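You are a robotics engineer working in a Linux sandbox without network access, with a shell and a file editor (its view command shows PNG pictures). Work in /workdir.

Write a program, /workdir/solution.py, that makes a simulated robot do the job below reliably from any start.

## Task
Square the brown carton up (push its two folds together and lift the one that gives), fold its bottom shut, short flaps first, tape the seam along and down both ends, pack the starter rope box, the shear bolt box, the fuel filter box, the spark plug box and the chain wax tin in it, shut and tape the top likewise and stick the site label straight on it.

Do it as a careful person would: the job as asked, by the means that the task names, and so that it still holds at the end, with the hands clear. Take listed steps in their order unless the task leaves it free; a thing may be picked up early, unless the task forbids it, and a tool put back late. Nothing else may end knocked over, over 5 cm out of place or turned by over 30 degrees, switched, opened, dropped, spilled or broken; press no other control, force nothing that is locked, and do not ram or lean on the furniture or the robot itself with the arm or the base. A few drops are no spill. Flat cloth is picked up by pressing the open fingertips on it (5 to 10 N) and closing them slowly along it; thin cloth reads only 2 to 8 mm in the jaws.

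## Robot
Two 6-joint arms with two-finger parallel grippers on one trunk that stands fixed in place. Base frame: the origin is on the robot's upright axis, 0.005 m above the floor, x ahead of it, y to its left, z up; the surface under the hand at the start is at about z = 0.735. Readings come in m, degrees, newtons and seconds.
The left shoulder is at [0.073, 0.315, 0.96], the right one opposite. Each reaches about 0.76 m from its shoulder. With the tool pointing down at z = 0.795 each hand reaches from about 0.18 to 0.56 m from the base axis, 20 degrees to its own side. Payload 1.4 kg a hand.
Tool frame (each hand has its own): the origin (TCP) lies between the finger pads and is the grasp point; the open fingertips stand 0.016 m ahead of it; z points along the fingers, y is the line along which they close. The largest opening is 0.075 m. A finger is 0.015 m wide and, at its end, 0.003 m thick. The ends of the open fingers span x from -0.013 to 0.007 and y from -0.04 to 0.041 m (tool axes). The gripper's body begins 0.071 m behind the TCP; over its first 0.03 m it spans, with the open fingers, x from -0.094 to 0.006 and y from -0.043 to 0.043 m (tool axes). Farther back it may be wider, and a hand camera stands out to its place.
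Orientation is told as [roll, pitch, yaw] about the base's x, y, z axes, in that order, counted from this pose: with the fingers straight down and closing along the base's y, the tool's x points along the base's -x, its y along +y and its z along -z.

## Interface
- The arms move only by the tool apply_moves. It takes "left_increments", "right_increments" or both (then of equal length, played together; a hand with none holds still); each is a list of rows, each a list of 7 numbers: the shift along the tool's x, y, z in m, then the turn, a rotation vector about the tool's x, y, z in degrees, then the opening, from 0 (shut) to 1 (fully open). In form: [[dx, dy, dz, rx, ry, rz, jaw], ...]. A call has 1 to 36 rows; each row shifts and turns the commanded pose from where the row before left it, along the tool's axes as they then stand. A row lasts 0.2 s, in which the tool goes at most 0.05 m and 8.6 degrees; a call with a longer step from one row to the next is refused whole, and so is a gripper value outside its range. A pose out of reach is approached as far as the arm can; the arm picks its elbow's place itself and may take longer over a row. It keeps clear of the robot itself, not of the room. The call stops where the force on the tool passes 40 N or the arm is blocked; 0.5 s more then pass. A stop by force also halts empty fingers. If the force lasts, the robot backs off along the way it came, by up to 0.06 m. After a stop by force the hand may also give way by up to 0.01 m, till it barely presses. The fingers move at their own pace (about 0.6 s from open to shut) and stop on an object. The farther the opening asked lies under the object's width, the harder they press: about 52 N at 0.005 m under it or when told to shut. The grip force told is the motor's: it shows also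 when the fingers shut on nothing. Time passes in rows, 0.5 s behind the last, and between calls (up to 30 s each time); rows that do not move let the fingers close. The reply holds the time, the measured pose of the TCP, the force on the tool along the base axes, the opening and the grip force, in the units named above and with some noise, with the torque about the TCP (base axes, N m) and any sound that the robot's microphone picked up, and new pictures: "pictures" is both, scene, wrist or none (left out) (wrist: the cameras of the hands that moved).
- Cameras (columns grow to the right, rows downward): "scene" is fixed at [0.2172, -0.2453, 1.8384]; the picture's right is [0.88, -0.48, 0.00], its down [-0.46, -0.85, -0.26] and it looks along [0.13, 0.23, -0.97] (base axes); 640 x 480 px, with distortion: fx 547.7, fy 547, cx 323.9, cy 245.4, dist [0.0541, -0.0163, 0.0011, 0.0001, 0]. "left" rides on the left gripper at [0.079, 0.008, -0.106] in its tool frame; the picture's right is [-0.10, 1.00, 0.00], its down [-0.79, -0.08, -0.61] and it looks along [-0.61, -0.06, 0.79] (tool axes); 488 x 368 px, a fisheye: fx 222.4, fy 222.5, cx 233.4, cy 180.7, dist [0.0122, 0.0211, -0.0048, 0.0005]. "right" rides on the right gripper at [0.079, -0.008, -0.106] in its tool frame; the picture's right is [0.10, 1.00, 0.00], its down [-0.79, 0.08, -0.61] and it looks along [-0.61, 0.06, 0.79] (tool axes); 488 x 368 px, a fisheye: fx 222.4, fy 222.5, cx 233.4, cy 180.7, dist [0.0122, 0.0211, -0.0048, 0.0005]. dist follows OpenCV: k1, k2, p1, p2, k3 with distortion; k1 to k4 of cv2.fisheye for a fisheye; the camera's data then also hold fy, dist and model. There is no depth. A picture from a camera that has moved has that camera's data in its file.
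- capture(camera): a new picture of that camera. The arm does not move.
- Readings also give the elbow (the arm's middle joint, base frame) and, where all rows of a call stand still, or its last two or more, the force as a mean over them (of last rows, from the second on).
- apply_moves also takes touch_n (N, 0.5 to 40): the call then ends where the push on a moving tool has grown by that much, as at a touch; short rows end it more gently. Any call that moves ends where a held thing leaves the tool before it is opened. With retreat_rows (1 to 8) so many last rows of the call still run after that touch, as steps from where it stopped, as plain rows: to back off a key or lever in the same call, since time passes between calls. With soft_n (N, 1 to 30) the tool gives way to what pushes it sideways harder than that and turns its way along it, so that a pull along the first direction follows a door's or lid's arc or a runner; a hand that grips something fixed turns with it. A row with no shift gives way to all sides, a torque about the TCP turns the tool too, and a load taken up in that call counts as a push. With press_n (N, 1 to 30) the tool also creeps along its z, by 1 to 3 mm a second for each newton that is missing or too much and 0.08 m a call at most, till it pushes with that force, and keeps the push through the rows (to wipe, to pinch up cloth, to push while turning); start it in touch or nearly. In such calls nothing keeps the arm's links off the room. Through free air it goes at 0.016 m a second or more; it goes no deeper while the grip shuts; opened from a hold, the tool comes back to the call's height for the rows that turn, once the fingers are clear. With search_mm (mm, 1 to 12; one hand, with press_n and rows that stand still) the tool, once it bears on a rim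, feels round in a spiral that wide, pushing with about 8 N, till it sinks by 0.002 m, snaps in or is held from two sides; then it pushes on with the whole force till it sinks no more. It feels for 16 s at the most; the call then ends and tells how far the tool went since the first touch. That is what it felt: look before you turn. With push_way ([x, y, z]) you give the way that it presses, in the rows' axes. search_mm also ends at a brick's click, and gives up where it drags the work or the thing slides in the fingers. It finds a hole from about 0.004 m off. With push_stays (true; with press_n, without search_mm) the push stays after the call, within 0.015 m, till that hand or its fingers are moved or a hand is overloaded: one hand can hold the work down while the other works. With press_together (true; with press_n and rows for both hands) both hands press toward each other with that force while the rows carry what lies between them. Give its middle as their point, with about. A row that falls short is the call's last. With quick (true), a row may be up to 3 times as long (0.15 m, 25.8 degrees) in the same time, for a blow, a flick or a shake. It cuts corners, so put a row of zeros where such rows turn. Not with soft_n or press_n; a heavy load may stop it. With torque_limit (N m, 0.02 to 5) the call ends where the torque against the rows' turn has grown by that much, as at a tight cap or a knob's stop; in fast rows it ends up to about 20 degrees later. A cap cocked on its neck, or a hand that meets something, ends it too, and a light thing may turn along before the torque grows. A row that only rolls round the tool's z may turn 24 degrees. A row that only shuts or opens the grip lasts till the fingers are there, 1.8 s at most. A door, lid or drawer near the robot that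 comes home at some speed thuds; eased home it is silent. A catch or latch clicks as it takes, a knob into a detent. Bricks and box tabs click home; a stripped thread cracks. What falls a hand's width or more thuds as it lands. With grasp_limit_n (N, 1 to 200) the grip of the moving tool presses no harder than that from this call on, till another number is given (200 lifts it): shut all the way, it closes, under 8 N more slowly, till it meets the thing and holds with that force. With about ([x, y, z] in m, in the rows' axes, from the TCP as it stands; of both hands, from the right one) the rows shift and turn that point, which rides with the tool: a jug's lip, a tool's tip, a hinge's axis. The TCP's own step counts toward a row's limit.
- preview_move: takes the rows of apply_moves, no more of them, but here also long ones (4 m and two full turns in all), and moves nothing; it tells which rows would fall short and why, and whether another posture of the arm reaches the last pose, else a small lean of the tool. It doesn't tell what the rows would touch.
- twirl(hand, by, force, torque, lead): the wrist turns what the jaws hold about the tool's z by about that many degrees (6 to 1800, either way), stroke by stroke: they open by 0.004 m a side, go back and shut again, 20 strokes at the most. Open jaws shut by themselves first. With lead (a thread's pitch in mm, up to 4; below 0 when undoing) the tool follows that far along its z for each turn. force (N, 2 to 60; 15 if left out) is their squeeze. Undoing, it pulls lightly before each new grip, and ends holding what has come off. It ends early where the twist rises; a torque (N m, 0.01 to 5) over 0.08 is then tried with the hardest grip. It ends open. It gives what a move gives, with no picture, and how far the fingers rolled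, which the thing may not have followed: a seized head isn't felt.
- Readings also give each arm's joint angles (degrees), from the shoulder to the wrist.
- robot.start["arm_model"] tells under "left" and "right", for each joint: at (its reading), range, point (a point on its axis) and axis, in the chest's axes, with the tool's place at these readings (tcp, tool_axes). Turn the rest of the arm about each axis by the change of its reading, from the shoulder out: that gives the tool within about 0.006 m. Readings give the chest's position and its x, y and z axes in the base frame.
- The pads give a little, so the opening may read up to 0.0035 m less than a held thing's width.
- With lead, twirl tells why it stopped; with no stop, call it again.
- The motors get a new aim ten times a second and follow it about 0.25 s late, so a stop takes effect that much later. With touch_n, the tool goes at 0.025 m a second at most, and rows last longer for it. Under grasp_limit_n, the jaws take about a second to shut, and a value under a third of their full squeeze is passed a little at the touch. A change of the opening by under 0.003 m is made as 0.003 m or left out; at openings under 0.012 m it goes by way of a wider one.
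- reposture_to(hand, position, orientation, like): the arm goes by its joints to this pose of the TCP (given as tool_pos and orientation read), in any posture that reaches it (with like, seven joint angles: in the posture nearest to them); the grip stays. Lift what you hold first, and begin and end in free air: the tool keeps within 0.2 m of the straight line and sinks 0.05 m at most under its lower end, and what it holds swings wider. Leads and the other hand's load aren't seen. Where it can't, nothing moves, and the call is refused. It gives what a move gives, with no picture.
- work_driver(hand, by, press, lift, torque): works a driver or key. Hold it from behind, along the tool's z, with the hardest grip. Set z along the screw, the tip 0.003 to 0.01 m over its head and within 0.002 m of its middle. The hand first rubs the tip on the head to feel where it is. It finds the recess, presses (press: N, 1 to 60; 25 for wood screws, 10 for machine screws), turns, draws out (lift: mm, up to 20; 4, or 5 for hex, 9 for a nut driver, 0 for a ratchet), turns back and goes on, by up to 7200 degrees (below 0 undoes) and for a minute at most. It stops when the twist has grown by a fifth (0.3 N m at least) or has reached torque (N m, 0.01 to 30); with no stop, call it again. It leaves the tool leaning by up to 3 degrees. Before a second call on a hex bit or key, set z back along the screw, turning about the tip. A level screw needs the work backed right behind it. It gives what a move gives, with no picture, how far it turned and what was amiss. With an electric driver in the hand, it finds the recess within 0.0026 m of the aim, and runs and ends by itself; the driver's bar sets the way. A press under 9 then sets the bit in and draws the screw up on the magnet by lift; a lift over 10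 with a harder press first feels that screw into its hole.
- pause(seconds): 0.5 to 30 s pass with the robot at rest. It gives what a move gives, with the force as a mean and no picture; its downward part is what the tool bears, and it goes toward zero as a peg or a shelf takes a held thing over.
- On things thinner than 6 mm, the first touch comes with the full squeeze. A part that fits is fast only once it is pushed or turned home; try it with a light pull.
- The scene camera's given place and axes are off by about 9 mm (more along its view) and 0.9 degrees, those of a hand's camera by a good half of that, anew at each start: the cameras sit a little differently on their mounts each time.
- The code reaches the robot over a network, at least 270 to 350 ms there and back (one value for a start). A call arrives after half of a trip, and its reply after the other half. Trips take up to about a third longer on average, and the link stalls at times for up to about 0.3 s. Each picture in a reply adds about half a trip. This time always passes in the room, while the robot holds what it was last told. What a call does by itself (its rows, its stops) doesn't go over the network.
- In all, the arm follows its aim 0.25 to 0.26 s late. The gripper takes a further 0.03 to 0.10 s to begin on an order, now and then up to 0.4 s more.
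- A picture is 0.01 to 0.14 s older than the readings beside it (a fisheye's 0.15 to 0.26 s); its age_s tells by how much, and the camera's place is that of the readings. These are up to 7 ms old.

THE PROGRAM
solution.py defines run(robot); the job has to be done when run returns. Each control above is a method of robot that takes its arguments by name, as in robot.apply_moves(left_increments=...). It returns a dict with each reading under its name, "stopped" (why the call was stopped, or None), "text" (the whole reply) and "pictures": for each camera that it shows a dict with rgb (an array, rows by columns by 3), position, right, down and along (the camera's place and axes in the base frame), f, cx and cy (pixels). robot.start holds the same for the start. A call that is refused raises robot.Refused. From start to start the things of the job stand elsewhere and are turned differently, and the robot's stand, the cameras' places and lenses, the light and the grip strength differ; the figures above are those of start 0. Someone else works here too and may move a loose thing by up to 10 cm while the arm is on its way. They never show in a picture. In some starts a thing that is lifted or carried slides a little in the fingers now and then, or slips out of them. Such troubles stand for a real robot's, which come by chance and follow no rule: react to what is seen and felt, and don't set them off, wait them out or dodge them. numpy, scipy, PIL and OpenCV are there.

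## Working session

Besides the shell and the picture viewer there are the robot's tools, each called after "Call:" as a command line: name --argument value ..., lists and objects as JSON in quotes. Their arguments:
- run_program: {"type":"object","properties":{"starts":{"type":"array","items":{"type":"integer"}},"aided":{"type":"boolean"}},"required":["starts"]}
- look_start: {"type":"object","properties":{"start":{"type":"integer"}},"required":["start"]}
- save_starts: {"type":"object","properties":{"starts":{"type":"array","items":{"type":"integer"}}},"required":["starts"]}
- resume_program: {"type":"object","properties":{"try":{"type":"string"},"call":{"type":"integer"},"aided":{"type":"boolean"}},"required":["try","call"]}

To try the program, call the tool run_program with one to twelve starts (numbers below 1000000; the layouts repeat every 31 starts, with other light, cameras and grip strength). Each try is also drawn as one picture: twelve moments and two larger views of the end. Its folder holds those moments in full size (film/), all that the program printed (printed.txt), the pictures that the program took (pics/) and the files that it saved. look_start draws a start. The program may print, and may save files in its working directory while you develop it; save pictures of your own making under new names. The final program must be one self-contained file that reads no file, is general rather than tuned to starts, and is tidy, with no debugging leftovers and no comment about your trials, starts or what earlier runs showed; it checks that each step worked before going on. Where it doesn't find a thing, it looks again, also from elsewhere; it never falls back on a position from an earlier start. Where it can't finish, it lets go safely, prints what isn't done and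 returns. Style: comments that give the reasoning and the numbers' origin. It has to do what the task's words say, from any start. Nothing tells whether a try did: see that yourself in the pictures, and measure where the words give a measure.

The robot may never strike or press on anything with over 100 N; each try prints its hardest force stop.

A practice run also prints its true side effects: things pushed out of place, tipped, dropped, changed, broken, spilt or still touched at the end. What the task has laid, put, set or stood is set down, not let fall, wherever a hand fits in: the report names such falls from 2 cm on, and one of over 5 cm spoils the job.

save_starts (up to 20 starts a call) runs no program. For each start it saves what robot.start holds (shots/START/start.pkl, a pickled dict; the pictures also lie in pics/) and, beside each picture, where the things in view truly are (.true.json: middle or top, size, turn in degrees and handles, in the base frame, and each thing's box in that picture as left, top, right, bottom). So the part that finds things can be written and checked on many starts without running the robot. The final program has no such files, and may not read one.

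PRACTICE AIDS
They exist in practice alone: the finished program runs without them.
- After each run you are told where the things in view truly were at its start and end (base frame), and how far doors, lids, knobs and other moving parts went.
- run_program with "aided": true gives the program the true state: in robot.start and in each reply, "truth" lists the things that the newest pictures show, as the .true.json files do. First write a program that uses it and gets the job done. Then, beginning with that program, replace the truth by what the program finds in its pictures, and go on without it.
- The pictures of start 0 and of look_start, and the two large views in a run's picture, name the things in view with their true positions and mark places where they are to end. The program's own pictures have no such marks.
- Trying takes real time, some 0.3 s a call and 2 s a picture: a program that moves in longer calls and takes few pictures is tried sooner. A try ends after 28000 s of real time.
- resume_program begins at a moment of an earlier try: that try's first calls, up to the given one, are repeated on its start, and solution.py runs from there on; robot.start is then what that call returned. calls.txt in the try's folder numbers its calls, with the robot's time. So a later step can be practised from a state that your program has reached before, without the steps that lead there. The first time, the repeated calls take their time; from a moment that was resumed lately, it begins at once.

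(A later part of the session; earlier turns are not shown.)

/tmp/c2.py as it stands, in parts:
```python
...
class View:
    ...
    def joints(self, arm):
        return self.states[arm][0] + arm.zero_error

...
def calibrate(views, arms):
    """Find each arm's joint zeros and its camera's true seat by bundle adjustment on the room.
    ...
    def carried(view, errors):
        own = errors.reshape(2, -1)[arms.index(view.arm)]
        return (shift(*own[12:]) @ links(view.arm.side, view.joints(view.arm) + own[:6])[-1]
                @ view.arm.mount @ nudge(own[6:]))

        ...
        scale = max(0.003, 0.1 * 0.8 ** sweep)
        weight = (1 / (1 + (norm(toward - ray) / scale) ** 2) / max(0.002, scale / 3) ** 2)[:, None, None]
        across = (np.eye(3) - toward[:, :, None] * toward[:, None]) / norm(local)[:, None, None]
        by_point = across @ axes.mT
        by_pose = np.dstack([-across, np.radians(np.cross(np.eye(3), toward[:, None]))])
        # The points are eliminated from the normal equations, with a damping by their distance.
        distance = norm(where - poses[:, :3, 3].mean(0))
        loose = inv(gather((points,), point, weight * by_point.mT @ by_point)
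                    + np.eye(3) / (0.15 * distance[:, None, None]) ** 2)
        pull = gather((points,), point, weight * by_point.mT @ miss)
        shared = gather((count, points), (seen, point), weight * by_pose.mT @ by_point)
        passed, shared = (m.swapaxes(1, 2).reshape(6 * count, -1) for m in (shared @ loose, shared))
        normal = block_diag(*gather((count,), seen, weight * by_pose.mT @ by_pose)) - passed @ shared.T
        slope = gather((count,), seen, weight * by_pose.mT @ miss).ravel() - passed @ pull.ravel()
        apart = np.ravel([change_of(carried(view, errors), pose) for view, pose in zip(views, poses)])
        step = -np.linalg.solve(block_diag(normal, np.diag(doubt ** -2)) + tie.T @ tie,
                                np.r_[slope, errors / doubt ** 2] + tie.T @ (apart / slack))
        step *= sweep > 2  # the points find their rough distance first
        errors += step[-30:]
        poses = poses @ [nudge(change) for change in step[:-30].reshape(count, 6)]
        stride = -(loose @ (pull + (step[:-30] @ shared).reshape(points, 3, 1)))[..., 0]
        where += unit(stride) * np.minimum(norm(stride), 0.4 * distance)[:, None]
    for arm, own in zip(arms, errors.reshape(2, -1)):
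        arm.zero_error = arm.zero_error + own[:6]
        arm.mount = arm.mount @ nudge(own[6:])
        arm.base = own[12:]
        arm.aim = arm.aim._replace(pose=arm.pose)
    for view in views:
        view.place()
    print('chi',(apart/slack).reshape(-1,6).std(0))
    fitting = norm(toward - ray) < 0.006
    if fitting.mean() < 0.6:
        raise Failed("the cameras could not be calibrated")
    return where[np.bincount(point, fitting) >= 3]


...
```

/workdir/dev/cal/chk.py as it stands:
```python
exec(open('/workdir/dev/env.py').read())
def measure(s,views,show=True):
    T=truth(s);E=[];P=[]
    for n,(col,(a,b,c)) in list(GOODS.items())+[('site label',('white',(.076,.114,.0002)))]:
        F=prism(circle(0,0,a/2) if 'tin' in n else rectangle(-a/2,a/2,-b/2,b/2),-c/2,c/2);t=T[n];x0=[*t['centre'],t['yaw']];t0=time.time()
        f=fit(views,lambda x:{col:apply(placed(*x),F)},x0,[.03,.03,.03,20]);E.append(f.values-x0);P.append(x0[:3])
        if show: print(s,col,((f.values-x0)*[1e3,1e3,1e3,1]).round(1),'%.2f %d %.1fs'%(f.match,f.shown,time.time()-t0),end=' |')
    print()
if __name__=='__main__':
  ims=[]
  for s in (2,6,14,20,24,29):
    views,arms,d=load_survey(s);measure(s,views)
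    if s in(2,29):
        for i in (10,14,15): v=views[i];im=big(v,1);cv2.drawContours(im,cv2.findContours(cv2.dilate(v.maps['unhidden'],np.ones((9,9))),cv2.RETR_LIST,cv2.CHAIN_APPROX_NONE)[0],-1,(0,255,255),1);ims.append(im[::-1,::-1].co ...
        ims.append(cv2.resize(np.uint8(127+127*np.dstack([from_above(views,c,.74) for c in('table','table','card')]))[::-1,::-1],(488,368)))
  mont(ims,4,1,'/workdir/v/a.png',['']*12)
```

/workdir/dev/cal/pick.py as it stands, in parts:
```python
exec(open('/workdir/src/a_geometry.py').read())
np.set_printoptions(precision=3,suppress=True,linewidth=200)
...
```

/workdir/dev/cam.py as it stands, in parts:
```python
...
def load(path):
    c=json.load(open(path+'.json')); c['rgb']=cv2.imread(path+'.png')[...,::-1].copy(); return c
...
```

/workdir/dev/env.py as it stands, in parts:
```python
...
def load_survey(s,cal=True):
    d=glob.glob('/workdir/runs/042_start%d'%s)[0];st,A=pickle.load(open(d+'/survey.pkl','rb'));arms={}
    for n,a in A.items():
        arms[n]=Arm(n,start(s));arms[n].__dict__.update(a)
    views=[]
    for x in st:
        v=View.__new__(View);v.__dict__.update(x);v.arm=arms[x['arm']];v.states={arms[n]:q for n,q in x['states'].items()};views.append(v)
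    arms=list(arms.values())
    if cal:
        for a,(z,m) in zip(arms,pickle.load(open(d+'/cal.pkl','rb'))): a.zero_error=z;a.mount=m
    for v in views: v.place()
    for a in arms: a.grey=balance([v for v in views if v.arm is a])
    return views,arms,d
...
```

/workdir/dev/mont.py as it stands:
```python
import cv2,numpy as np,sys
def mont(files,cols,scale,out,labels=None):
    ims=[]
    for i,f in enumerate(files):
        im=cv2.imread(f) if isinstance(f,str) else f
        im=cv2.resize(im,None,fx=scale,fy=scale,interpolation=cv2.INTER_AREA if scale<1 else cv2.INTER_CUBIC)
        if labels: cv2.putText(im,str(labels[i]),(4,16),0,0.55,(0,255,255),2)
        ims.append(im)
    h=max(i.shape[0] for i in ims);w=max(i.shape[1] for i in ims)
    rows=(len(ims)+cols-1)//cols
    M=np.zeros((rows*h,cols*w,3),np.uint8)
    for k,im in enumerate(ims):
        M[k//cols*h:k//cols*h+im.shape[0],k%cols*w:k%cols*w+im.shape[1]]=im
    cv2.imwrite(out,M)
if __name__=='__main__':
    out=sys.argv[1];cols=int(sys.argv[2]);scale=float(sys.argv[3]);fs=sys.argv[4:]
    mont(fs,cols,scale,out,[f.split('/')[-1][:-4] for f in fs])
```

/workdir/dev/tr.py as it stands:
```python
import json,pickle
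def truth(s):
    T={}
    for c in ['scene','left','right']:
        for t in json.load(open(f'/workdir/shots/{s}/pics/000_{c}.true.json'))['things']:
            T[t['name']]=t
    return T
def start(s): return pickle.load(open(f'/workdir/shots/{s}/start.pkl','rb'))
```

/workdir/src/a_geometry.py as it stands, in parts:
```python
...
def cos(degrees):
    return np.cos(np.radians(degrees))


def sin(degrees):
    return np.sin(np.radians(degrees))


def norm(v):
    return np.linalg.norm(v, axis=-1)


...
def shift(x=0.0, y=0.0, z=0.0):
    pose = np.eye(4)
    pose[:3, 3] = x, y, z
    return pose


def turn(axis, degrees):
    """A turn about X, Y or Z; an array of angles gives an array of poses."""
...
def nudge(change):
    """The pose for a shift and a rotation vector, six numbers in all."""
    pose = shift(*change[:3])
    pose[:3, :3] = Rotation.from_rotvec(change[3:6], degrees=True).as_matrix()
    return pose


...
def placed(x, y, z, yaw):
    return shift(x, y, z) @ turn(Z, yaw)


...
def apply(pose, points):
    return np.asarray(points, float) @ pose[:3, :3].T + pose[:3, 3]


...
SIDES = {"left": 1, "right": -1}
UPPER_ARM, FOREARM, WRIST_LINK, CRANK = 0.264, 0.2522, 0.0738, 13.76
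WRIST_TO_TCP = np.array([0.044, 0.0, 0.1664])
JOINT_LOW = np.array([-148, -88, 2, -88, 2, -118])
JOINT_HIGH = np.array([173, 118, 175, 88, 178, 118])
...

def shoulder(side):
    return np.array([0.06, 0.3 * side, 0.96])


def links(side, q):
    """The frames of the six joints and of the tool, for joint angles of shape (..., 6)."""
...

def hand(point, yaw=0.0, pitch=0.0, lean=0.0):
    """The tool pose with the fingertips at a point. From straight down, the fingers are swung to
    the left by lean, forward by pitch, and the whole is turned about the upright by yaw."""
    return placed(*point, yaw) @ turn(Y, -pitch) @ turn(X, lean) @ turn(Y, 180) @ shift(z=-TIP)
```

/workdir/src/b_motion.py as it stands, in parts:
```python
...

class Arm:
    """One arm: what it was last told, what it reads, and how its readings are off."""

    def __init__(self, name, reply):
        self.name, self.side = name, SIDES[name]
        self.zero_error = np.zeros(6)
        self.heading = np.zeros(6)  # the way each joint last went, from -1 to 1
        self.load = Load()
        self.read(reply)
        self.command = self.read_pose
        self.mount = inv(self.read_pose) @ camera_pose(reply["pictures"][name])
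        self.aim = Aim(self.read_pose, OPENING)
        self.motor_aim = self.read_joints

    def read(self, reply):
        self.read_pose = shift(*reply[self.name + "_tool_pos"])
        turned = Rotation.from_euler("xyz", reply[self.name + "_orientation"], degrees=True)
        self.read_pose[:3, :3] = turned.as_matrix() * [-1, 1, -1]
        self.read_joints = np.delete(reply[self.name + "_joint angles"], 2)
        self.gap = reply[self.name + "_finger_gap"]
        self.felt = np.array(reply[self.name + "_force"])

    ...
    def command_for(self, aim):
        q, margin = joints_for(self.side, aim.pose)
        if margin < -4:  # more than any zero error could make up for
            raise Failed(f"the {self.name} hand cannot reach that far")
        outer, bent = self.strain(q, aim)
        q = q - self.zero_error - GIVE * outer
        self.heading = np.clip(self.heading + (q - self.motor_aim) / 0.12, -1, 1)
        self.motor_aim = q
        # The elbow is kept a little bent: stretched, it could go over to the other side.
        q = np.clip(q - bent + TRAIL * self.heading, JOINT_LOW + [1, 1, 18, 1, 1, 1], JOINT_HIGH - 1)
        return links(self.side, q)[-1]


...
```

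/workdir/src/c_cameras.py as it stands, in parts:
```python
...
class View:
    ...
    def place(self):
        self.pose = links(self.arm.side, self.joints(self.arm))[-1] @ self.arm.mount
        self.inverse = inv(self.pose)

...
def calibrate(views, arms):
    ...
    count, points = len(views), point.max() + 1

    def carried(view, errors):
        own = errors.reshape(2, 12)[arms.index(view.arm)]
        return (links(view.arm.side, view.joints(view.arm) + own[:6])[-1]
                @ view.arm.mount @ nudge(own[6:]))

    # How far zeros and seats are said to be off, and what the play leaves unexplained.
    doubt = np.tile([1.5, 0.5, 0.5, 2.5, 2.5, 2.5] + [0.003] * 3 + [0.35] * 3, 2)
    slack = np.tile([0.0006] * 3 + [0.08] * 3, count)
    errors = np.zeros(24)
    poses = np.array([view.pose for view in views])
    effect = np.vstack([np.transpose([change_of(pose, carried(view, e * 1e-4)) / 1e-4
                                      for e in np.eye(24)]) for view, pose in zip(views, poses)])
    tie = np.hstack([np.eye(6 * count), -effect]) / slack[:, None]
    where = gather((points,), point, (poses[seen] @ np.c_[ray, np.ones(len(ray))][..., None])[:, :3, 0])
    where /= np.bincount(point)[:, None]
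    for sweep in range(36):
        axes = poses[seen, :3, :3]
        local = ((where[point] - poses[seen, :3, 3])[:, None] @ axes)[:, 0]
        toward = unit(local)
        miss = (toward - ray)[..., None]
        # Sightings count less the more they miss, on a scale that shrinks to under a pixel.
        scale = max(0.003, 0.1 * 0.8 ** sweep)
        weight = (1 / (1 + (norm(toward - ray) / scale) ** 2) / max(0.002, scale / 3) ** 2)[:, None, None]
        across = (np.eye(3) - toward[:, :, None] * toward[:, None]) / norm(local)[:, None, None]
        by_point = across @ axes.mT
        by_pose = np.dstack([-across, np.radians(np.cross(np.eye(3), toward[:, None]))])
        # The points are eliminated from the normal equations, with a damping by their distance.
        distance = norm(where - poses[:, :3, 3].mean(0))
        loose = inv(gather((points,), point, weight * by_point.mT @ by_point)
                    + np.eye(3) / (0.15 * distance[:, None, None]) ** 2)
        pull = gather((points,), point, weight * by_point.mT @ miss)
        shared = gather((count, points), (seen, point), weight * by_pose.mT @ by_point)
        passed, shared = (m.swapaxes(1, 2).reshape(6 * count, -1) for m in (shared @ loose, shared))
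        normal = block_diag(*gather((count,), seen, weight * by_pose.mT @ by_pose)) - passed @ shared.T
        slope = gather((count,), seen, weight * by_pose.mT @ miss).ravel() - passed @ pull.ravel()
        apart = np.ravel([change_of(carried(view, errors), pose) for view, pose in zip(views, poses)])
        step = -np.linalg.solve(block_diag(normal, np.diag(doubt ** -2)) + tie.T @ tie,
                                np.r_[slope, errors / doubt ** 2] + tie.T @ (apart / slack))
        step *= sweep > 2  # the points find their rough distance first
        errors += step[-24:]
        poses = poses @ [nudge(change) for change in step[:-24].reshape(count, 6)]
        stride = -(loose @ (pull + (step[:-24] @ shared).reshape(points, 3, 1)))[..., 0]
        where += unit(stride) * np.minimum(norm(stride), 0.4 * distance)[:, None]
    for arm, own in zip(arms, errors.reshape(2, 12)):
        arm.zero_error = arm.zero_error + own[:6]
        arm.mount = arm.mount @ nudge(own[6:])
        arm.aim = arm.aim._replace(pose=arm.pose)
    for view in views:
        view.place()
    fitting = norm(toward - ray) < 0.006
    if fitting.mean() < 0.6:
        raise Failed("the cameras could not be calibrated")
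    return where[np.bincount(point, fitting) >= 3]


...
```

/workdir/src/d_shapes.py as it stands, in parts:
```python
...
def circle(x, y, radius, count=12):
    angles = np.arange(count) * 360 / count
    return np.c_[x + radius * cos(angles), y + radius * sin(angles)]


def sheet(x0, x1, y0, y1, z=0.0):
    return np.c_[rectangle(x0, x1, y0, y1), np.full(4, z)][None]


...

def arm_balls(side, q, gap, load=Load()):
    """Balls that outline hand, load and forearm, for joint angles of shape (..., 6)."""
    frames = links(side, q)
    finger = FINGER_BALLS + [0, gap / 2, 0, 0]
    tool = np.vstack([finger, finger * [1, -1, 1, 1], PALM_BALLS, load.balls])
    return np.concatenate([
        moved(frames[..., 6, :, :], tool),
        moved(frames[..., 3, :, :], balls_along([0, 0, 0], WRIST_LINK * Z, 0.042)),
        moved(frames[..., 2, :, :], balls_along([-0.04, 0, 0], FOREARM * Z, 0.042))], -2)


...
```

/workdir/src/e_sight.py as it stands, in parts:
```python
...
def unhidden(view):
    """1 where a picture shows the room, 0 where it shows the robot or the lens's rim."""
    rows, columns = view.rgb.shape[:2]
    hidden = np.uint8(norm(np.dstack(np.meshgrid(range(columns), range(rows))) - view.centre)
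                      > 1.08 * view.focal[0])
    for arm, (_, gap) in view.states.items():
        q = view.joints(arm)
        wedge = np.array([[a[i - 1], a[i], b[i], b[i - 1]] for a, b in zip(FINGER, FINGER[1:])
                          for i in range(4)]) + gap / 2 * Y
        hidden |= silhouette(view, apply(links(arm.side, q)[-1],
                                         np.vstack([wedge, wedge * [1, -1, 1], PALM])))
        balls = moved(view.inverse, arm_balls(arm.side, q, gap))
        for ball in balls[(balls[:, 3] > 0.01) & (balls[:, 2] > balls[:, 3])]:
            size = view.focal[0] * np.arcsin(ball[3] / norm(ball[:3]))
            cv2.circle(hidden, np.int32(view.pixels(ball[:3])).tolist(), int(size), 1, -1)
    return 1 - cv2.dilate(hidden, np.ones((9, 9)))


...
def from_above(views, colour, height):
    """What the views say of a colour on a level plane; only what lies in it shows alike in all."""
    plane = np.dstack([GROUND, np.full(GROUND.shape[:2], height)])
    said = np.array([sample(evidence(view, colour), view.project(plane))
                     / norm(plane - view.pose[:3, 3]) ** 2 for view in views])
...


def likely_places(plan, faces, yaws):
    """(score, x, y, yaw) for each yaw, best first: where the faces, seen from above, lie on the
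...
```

```bash
cd /workdir && python3 - <<'EOF'
s=open('src/c_cameras.py').read()
s=s.replace("errors.reshape(2, 12)","errors.reshape(2, -1)").replace("return (links(view.arm.side, view.joints(view.arm) + own[:6])[-1]","return (tool(view.arm.side, view.joints(view.arm), own)")
s=s.replace("[1.5, 0.5, 0.5, 2.5, 2.5, 2.5] + [0.003] * 3 + [0.35] * 3, 2)","[0.5, 0.5, 0.5, 3, 3, 3] + [0.003] * 3 + [0.35] * 3 + EXTRA, 2)").replace("np.zeros(24)","np.zeros(len(doubt))").replace("np.eye(24)","np.eye(len(doubt))").replace("-24","-len(doubt)")
s=s.replace("arm.zero_error = arm.zero_error + own[:6]","arm.own=own").replace("self.pose = links(self.arm.side, self.joints(self.arm))[-1]","self.pose = tool(self.arm.side, self.joints(self.arm),getattr(self.arm,'own',np.zeros(22)))").replace("    fitting = ","    print('chi',((apart/slack)**2).sum().round(),end=' ')\n    fitting = ")
s=s.replace("(0.15 * distance","((0.15 if sweep<15 else 3) * distance")
s+='''
def tool(side,q,own):
    T=links(side,q+own[:6])[-1];p0=links(side,q)[-1,:3,3];T[:3,3]=p0+(links(side,q+own[:6]+own[15:21])[-1,:3,3]-p0)*(1+own[21])+own[12:15];return T
'''
open('/tmp/c2.py','w').write(s)
EOF
cat > /tmp/t.py <<'EOF'
exec(open('/workdir/dev/cal/chk.py').read().split("if __name__")[0])
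exec(open('/tmp/c2.py').read())
e=1e-6;sg=sightings
for s in (2,6,14,20,24,29):
  S=None
  for EXTRA in([e]*10,[.01]*3+[e]*7,[e]*9+[1],[e]*3+[.5,.5,.5,3,3,3,e]):
    views,arms,d=load_survey(s,False);S=S or sg(views);sightings=lambda v:S;calibrate(views,arms)
    if EXTRA[-1]==1: print([a.own[21].round(2) for a in arms],end=' ')
  print()
  for a in arms: print(a.own[:6].round(2),(a.own[:6]+a.own[15:21]).round(2))
EOF
python3 /tmp/t.py
```

```text
chi 165.0 chi 156.0 chi 165.0 [np.float64(0.0), np.float64(0.0)] chi 159.0 
[ 1.22  0.1  -0.2   1.03 -0.1  -7.  ] [ 1.23  0.17 -0.44  0.75 -0.06 -5.66]
[-1.    0.17 -0.17  3.93  0.41 -1.01] [-0.94  0.22 -0.45  3.62  0.51  2.18]
chi 137.0 chi 134.0 chi 137.0 [np.float64(-0.0), np.float64(-0.0)] chi 132.0 
[-0.39  0.16 -0.08 -1.14  1.33 -0.66] [-0.54  0.35 -0.14 -1.37  1.48  0.35]
[ 0.83  0.09 -0.24 -3.21 -0.16  0.03] [ 0.86  0.25 -0.41 -3.59  0.03 -1.79]
chi 110.0 chi 100.0 chi 110.0 [np.float64(0.0), np.float64(0.0)] chi 105.0 
[ 0.65 -0.07 -0.18 -1.38 -1.38  6.15] [ 0.48 -0.08 -0.31 -0.89 -1.45  3.69]
[-0.5  -0.09 -0.24  0.83  1.57  0.19] [-0.63 -0.2  -0.49  0.99  1.28 -1.02]
chi 91.0 chi 90.0 chi 91.0 [np.float64(-0.0), np.float64(-0.0)] chi 85.0 
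[ 1.04 -0.24 -0.03  0.59  1.68  0.53] [ 0.96 -0.49 -0.07  0.59  1.7  -0.2 ]
[-0.53 -0.19  0.06  2.08  0.47  1.45] [-0.4  -0.45  0.05  1.76  0.6  -0.19]
chi 97.0 chi 95.0 chi 97.0 [np.float64(-0.0), np.float64(-0.0)] chi 93.0 
[ 0.27  0.06 -0.12  1.31  1.79  3.72] [ 0.24  0.09 -0.28  1.2   1.96  1.56]
[-0.4  -0.   -0.02  0.51 -1.67 -3.89] [-0.31 -0.03 -0.06  0.07 -1.7  -2.47]
chi 209.0 chi 196.0 chi 209.0 [np.float64(-0.0), np.float64(-0.0)] chi 203.0 
[ 2.92 -0.32 -0.25 -2.46  0.99 -1.21] [ 2.86 -0.56 -0.43 -2.55  1.04 -0.92]
[-2.55 -0.06  0.19  3.83 -0.13  2.13] [-2.62 -0.24  0.26  3.65  0.13  2.19]
```

```bash
cd /workdir && python3 - <<'EOF'
s=open('src/a_geometry.py').read()
i=s.index('def shoulder(side)');j=s.index('def hand(')
s=s[:i]+'''class Chain:
    """The six moving joints of the arm on one side."""

    def __init__(self, side):
        self.side = side
        self.shoulder = np.array([0.06, 0.3 * side, 0.96])

    def links(self, q):
        """The frames of the joints and of the tool, for joint angles of shape (..., 6)."""
        q = np.moveaxis(np.asarray(q, float), -1, 0)
        steps = [shift(*self.shoulder) @ turn(Z, -self.side * q[0]),
                 shift(0.02) @ turn(Y, q[1]),
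                 shift(z=UPPER_ARM) @ turn(Y, q[2] - CRANK),
                 shift(z=FOREARM) @ turn(Y, q[3] + CRANK),
                 shift(z=WRIST_LINK) @ turn(X, -self.side * (q[4] - 90)),
                 turn(Z, -self.side * q[5]),
                 shift(*WRIST_TO_TCP)]
        return np.stack(list(itertools.accumulate(steps, np.matmul)), -3)

    def joints_for(self, tool):
        """Joint angles for tool poses, and their margin: degrees to a stop or mm to full stretch."""
        tool = np.asarray(tool)
        wrist = tool[..., :3, 3] - tool[..., :3, :3] @ WRIST_TO_TCP - self.shoulder
        swing = np.degrees(np.arctan2(wrist[..., 1], wrist[..., 0]))
        local = turn(Z, -swing) @ tool
        slope = np.degrees(np.arctan2(local[..., 0, 2], local[..., 2, 2])) % 360
        bend = np.degrees(np.arcsin(np.clip(-local[..., 1, 2], -1, 1)))
        roll = np.degrees(np.arctan2(local[..., 1, 0], local[..., 1, 1]))
        out = norm(wrist[..., :2]) - 0.02 - WRIST_LINK * sin(slope)
        up = wrist[..., 2] - WRIST_LINK * cos(slope)
        span = np.hypot(out, up)
        elbow = (span ** 2 - UPPER_ARM ** 2 - FOREARM ** 2) / (2 * UPPER_ARM * FOREARM)
        elbow = np.degrees(np.arccos(np.clip(elbow, -1, 1)))
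        lift = np.degrees(np.arctan2(out, up)
                          - np.arctan2(FOREARM * sin(elbow), UPPER_ARM + FOREARM * cos(elbow)))
        q = np.stack([-self.side * swing, lift, elbow + CRANK, slope - lift - elbow - CRANK,
                      90 - self.side * bend, -self.side * roll], -1)
        margin = np.minimum(q - JOINT_LOW, JOINT_HIGH - q).min(-1)
        return q, np.minimum(margin, (UPPER_ARM + FOREARM - span) * 1000)

    def torques(self, frames, point, force):
        """The joint torques that a force at a point (both in the base frame) gives."""
        axes = frames[range(6), :3, [2, 1, 1, 1, 0, 2]]
        axes[[0, 4, 5]] *= -self.side
        return (axes * np.cross(point - frames[:6, :3, 3], force)).sum(-1)

    def own_weight(self, frames):
        """Joint torques from the links' weights (estimated from their sizes), at their middles."""
        ends = frames[:, :3, 3]
        middles = np.vstack([(ends[1:5] + ends[2:6]) / 2, apply(frames[5], [0.015, 0, 0.075])])
        weights = np.array([12.7, 9.8, 4.4, 3.9, 6.9])
        return np.tril(self.torques(frames, middles[:, None], -weights[:, None, None] * Z), 1).sum(0)


'''+s[j:]
open('src/a_geometry.py','w').write(s)
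import re
for f in 'b_motion','c_cameras','d_shapes','e_sight':
    s=open('src/%s.py'%f).read()
    s=s.replace("        return links(self.side, q)[-1]\n","        return Chain(self.side).links(q)[-1]\n")
    s=re.sub(r'(links|joints_for|torques|own_weight)\(([\w.]+)\.side, ',r'\2.\1(',s)
    s=s.replace("class Arm:","class Arm(Chain):").replace("        self.name, self.side = name, SIDES[name]\n","        super().__init__(SIDES[name])\n        self.name = name\n")
    s=s.replace("def arm_balls(side,","def arm_balls(arm,").replace("frames = links(side, q)","frames = arm.links(q)").replace("arm_balls(arm.side,","arm_balls(arm,")
    if f=='c_cameras':
        s=s.replace('''        own = errors.reshape(2, 12)[arms.index(view.arm)]
        return (view.arm.links(view.joints(view.arm) + own[:6])[-1]
                @ view.arm.mount @ nudge(own[6:]))

    # How far zeros and seats are said to be off, and what the play leaves unexplained.
    doubt = np.tile([1.5, 0.5, 0.5, 2.5, 2.5, 2.5] + [0.003] * 3 + [0.35] * 3, 2)
    slack = np.tile([0.0006] * 3 + [0.08] * 3, count)''','''        arm, own = view.arm, errors.reshape(2, 15)[arms.index(view.arm)]
        return (shift(*shoulder_error(arm, own)) @ arm.links(view.joints(arm) + own[:6])[-1]
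                @ arm.mount @ nudge(own[6:12]))

    # How far zeros, seats and tools are said to be off, and what the play leaves unexplained.
    doubt = np.tile([0.4] * 3 + [3] * 3 + [0.004] * 3 + [0.35] * 3 + [0.003] * 3, 2)
    slack = np.tile([0.0006] * 3 + [0.11] * 3, count)''').replace('''    def carried(view, errors):''','''    def shoulder_error(arm, own):
        """However far its zeros are off, a hand is only millimetres out in the usual posture."""
        usual = np.array([0, 15, 90, 75, 90, 0])
        return own[12:] + (arm.links(usual) - arm.links(usual + own[:6]))[-1, :3, 3]

    def carried(view, errors):''').replace("np.zeros(24)","np.zeros(30)").replace("np.eye(24)","np.eye(30)").replace("-24","-30").replace("errors.reshape(2, 12)","errors.reshape(2, 15)").replace("        arm.mount = arm.mount @ nudge(own[6:])\n","        arm.mount = arm.mount @ nudge(own[6:12])\n        arm.shoulder = arm.shoulder + shoulder_error(arm, own)\n").replace("(0.15 * distance[:, None, None]) ** 2","((0.15 if sweep < 15 else 10) * distance[:, None, None]) ** 2").replace("with a damping by their distance","at first damped by their distance")
    open('src/%s.py'%f,'w').write(s)
s=open('dev/env.py').read()
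s=s.replace("for a,(z,m) in zip(arms,pickle.load(open(d+'/cal.pkl','rb'))): a.zero_error=z;a.mount=m","for a,(z,m,sh,cl) in zip(arms,pickle.load(open(d+'/cal.pkl','rb'))): a.zero_error=z;a.mount=m;a.shoulder=sh;a.cloud=cl")
open('dev/env.py','w').write(s)
EOF
cat > /tmp/t.py <<'EOF'
exec(open('/workdir/dev/cal/chk.py').read().split("if __name__")[0])
ims=[]
for s in (2,6,14,20,24,29):
    views,arms,d=load_survey(s,False);cl=calibrate(views,arms);print([(a.zero_error.round(1).tolist(),a.shoulder.round(3).tolist()) for a in arms])
    pickle.dump([(a.zero_error,a.mount,a.shoulder,cl) for a in arms],open(d+'/cal.pkl','wb'))
    measure(s,views)
    im=cv2.resize(np.uint8(127+100*np.dstack([from_above(views,c,.74) for c in('table','table','card')])),None,fx=2,fy=2)
    for p in cl[(cl[:,2]>.76)&(cl[:,2]<1.05)]: cv2.circle(im,(int((p[1]+.85)/CELL*2),int((p[0]-.05)/CELL*2)),1,(255,int((p[2]-.74)*900),255),-1)
    ims.append(im[::-1,::-1].copy())
mont(ims,3,1,'/workdir/v/a.png',['']*12)
EOF
python3 /tmp/t.py
```

```text
[([-0.1, 0.3, -0.4, 1.0, -0.1, -7.0], [0.062, 0.294, 0.956]), ([0.3, 0.2, -0.5, 4.2, 0.4, -1.0], [0.077, -0.3, 0.955])]
2 blue [-8.  -0.8 -5.1 -0. ] 0.95 1524 0.2s |2 red [-6.9 -0.1 -3.6 -0.3] 0.99 1604 0.1s |2 green [-5.6  0.4 -7.3  0.9] 0.97 2026 0.1s |2 yellow [-7.4 -1.8 -2.9  0.5] 0.92 1182 0.1s |2 orange [-3.4  0.3 -4.5  2.1] 0.96 2442 0.1s |2 white [ -5.2   0.2 -11.2   0.4] 0.91 2775 0.1s |
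[([0.4, 0.3, -0.3, -1.0, 1.3, -0.7], [0.055, 0.299, 0.96]), ([0.0, 0.5, -0.1, -3.7, -0.1, 0.0], [0.045, -0.301, 0.965])]
6 blue [-6.1  0.8 -3.5  0. ] 0.90 2869 0.2s |6 red [-5.9  1.5 -3.7  0.5] 0.80 2625 0.1s |6 green [-6.4  0.2 -5.2  0.3] 0.92 2442 0.1s |6 yellow [-5.5  0.2 -3.1 -0.2] 0.89 2036 0.1s |6 orange [-3.2  0.4  2.6  3. ] 0.77 1149 0.1s |6 white [-5.3  1.  -7.6  0.6] 0.88 5247 0.1s |
[([0.2, -0.2, -0.3, -1.1, -1.4, 6.2], [0.055, 0.31, 0.959]), ([-0.1, 0.1, -0.2, 0.6, 1.6, 0.2], [0.06, -0.294, 0.962])]
14 blue [-1.3  0.8 -1.6 -0.3] 0.84 1293 0.2s |14 red [-1.7  1.   0.   0.3] 0.91 1370 0.1s |14 green [-3.6  0.5 -6.   0.7] 0.99 2179 0.1s |14 yellow [-1.9  1.2 -2.3 -0.5] 0.72 1533 0.1s |14 orange [-7.3  0.8 -1.2  1.7] 0.97 2263 0.1s |14 white [-2.   0.4 -4.9 -0.6] 0.90 2544 0.1s |
[([0.3, -0.3, -0.1, 0.8, 1.7, 0.5], [0.062, 0.297, 0.957]), ([0.2, -0.2, -0.1, 2.2, 0.5, 1.5], [0.07, -0.301, 0.957])]
20 blue [-5.8  0.9 -1.6 -0.1] 0.92 2796 0.2s |20 red [-4.6 -0.5 -2.2  0.4] 0.91 1879 0.1s |20 green [-4.4  0.5 -2.8  0.5] 0.99 2752 0.1s |20 yellow [-4.5  0.3 -2.6  0.6] 0.93 1515 0.1s |20 orange [-0.3 -0.6 -1.2  0.2] 0.86 1447 0.1s |20 white [-4.4  1.  -4.4 -0.2] 0.97 6157 0.1s |
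[([0.1, 0.2, -0.3, 1.4, 1.8, 3.7], [0.063, 0.298, 0.96]), ([-0.3, 0.2, -0.1, 0.3, -1.7, -3.9], [0.064, -0.301, 0.961])]
24 blue [-8.8 -0.8 -2.5  1. ] 0.96 1309 0.2s |24 red [-7.5 -1.2 -1.4  0.3] 0.99 1521 0.1s |24 green [-6.1  0.7 -3.4  1.1] 0.91 2459 0.1s |24 yellow [-6.  -1.2 -2.   1.5] 0.98 2121 0.1s |24 orange [-3.   2.1 -4.9  9.3] 0.98 1117 0.1s |24 white [-5.7  0.4 -4.9  0.7] 0.91 5294 0.1s |
[([0.3, -0.1, -0.2, -2.7, 1.0, -1.2], [0.047, 0.297, 0.96]), ([0.1, -0.3, -0.1, 4.3, -0.1, 2.1], [0.077, -0.303, 0.953])]
29 blue [-3.5 -0.9 -7.7  0.8] 0.80 2146 0.2s |29 red [-5.7 -0.7 -3.4 -0.2] 0.81 2334 0.1s |29 green [-5.4 -2.1 -5.8  0.4] 0.92 2403 0.1s |29 yellow [-5.7 -1.2 -4.2  0.4] 0.87 1997 0.1s |29 orange [-2.9  0.5  2.1  1.6] 0.91 1402 0.1s |29 white [-5.5 -1.  -7.3  0. ] 0.85 5249 0.1s |
```

View /workdir/v/a.png

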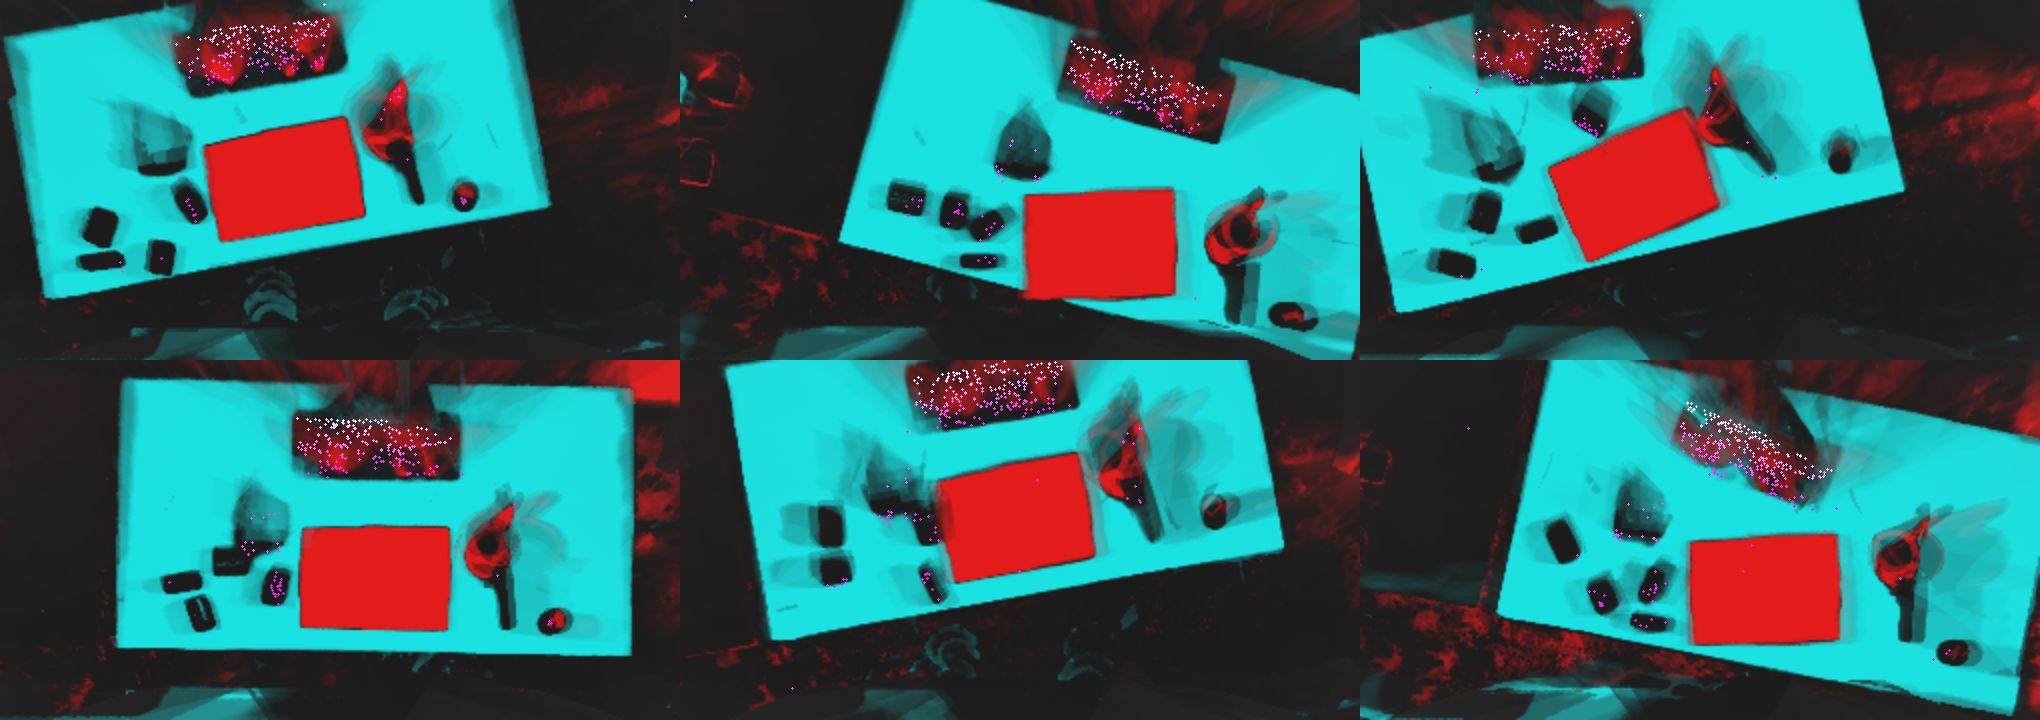

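```bash
cd /workdir && cat > /tmp/t.py <<'EOF'
exec(open('/workdir/dev/cal/chk.py').read().split("if __name__")[0])
def floor(cl):
    P=cl[(abs(cl[:,2])<.08)&(norm(cl[:,:2])<1.5)];A=np.c_[P[:,:2],np.ones(len(P))];w=np.ones(len(P))
    for _ in range(20): x=np.linalg.lstsq(A*w[:,None],P[:,2]*w)[0];w=1/(1+((A@x-P[:,2])/.01)**2)**.5
    return len(P),np.degrees(x[:2]).round(2),x[2].round(3)
for s in (2,6,14,20,24,29):
    views,arms,d=load_survey(s)
    F=sheet(-.335,.335,-.64,.64);sc,x,y,yaw=likely_places(from_above(views,'table',.74),F,range(-24,25,2))[0]
    f=fit(views,lambda v:{'table':apply(placed(*v[:4])@turn(Y,v[4])@turn(X,v[5]),F*[v[6],v[7],1])},[x,y,.74,yaw,0,0,1,1],[.03,.03,.02,3,2,2,.05,.05],(20,14,10,7,5,4,3,3))
    print(s,floor(arms[0].cloud),round(sc,2),f.values,round(f.match,2))
EOF
python3 /tmp/t.py
```

```text
2 (198, array([-1.06, -0.13]), np.float64(-0.004)) 0.46 [ 0.665  0.17   0.722 10.606  1.014  0.023  1.055  1.018] 0.75
6 (49, array([-1.4, -0.1]), np.float64(0.012)) 0.41 [  0.517  -0.269   0.736 -14.901   1.055  -0.369   1.049   1.021] 0.71
14 (205, array([-1.  , -0.16]), np.float64(0.008)) 0.32 [ 0.654  0.198  0.74  13.697  0.758  0.06   1.04   1.014] 0.84
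20 (39, array([-0.49,  0.06]), np.float64(-0.008)) 0.56 [ 0.569 -0.094  0.728 -0.99   0.699 -0.029  1.049  1.016] 0.77
24 (146, array([-1.19,  0.17]), np.float64(0.016)) 0.3 [ 0.702  0.036  0.74  10.62   0.691  0.347  1.037  1.013] 0.74
29 (20, array([ 0.03, -0.43]), np.float64(0.013)) 0.31 [  0.53   -0.2     0.74  -11.378   0.716  -0.294   1.044   1.015] 0.73
```

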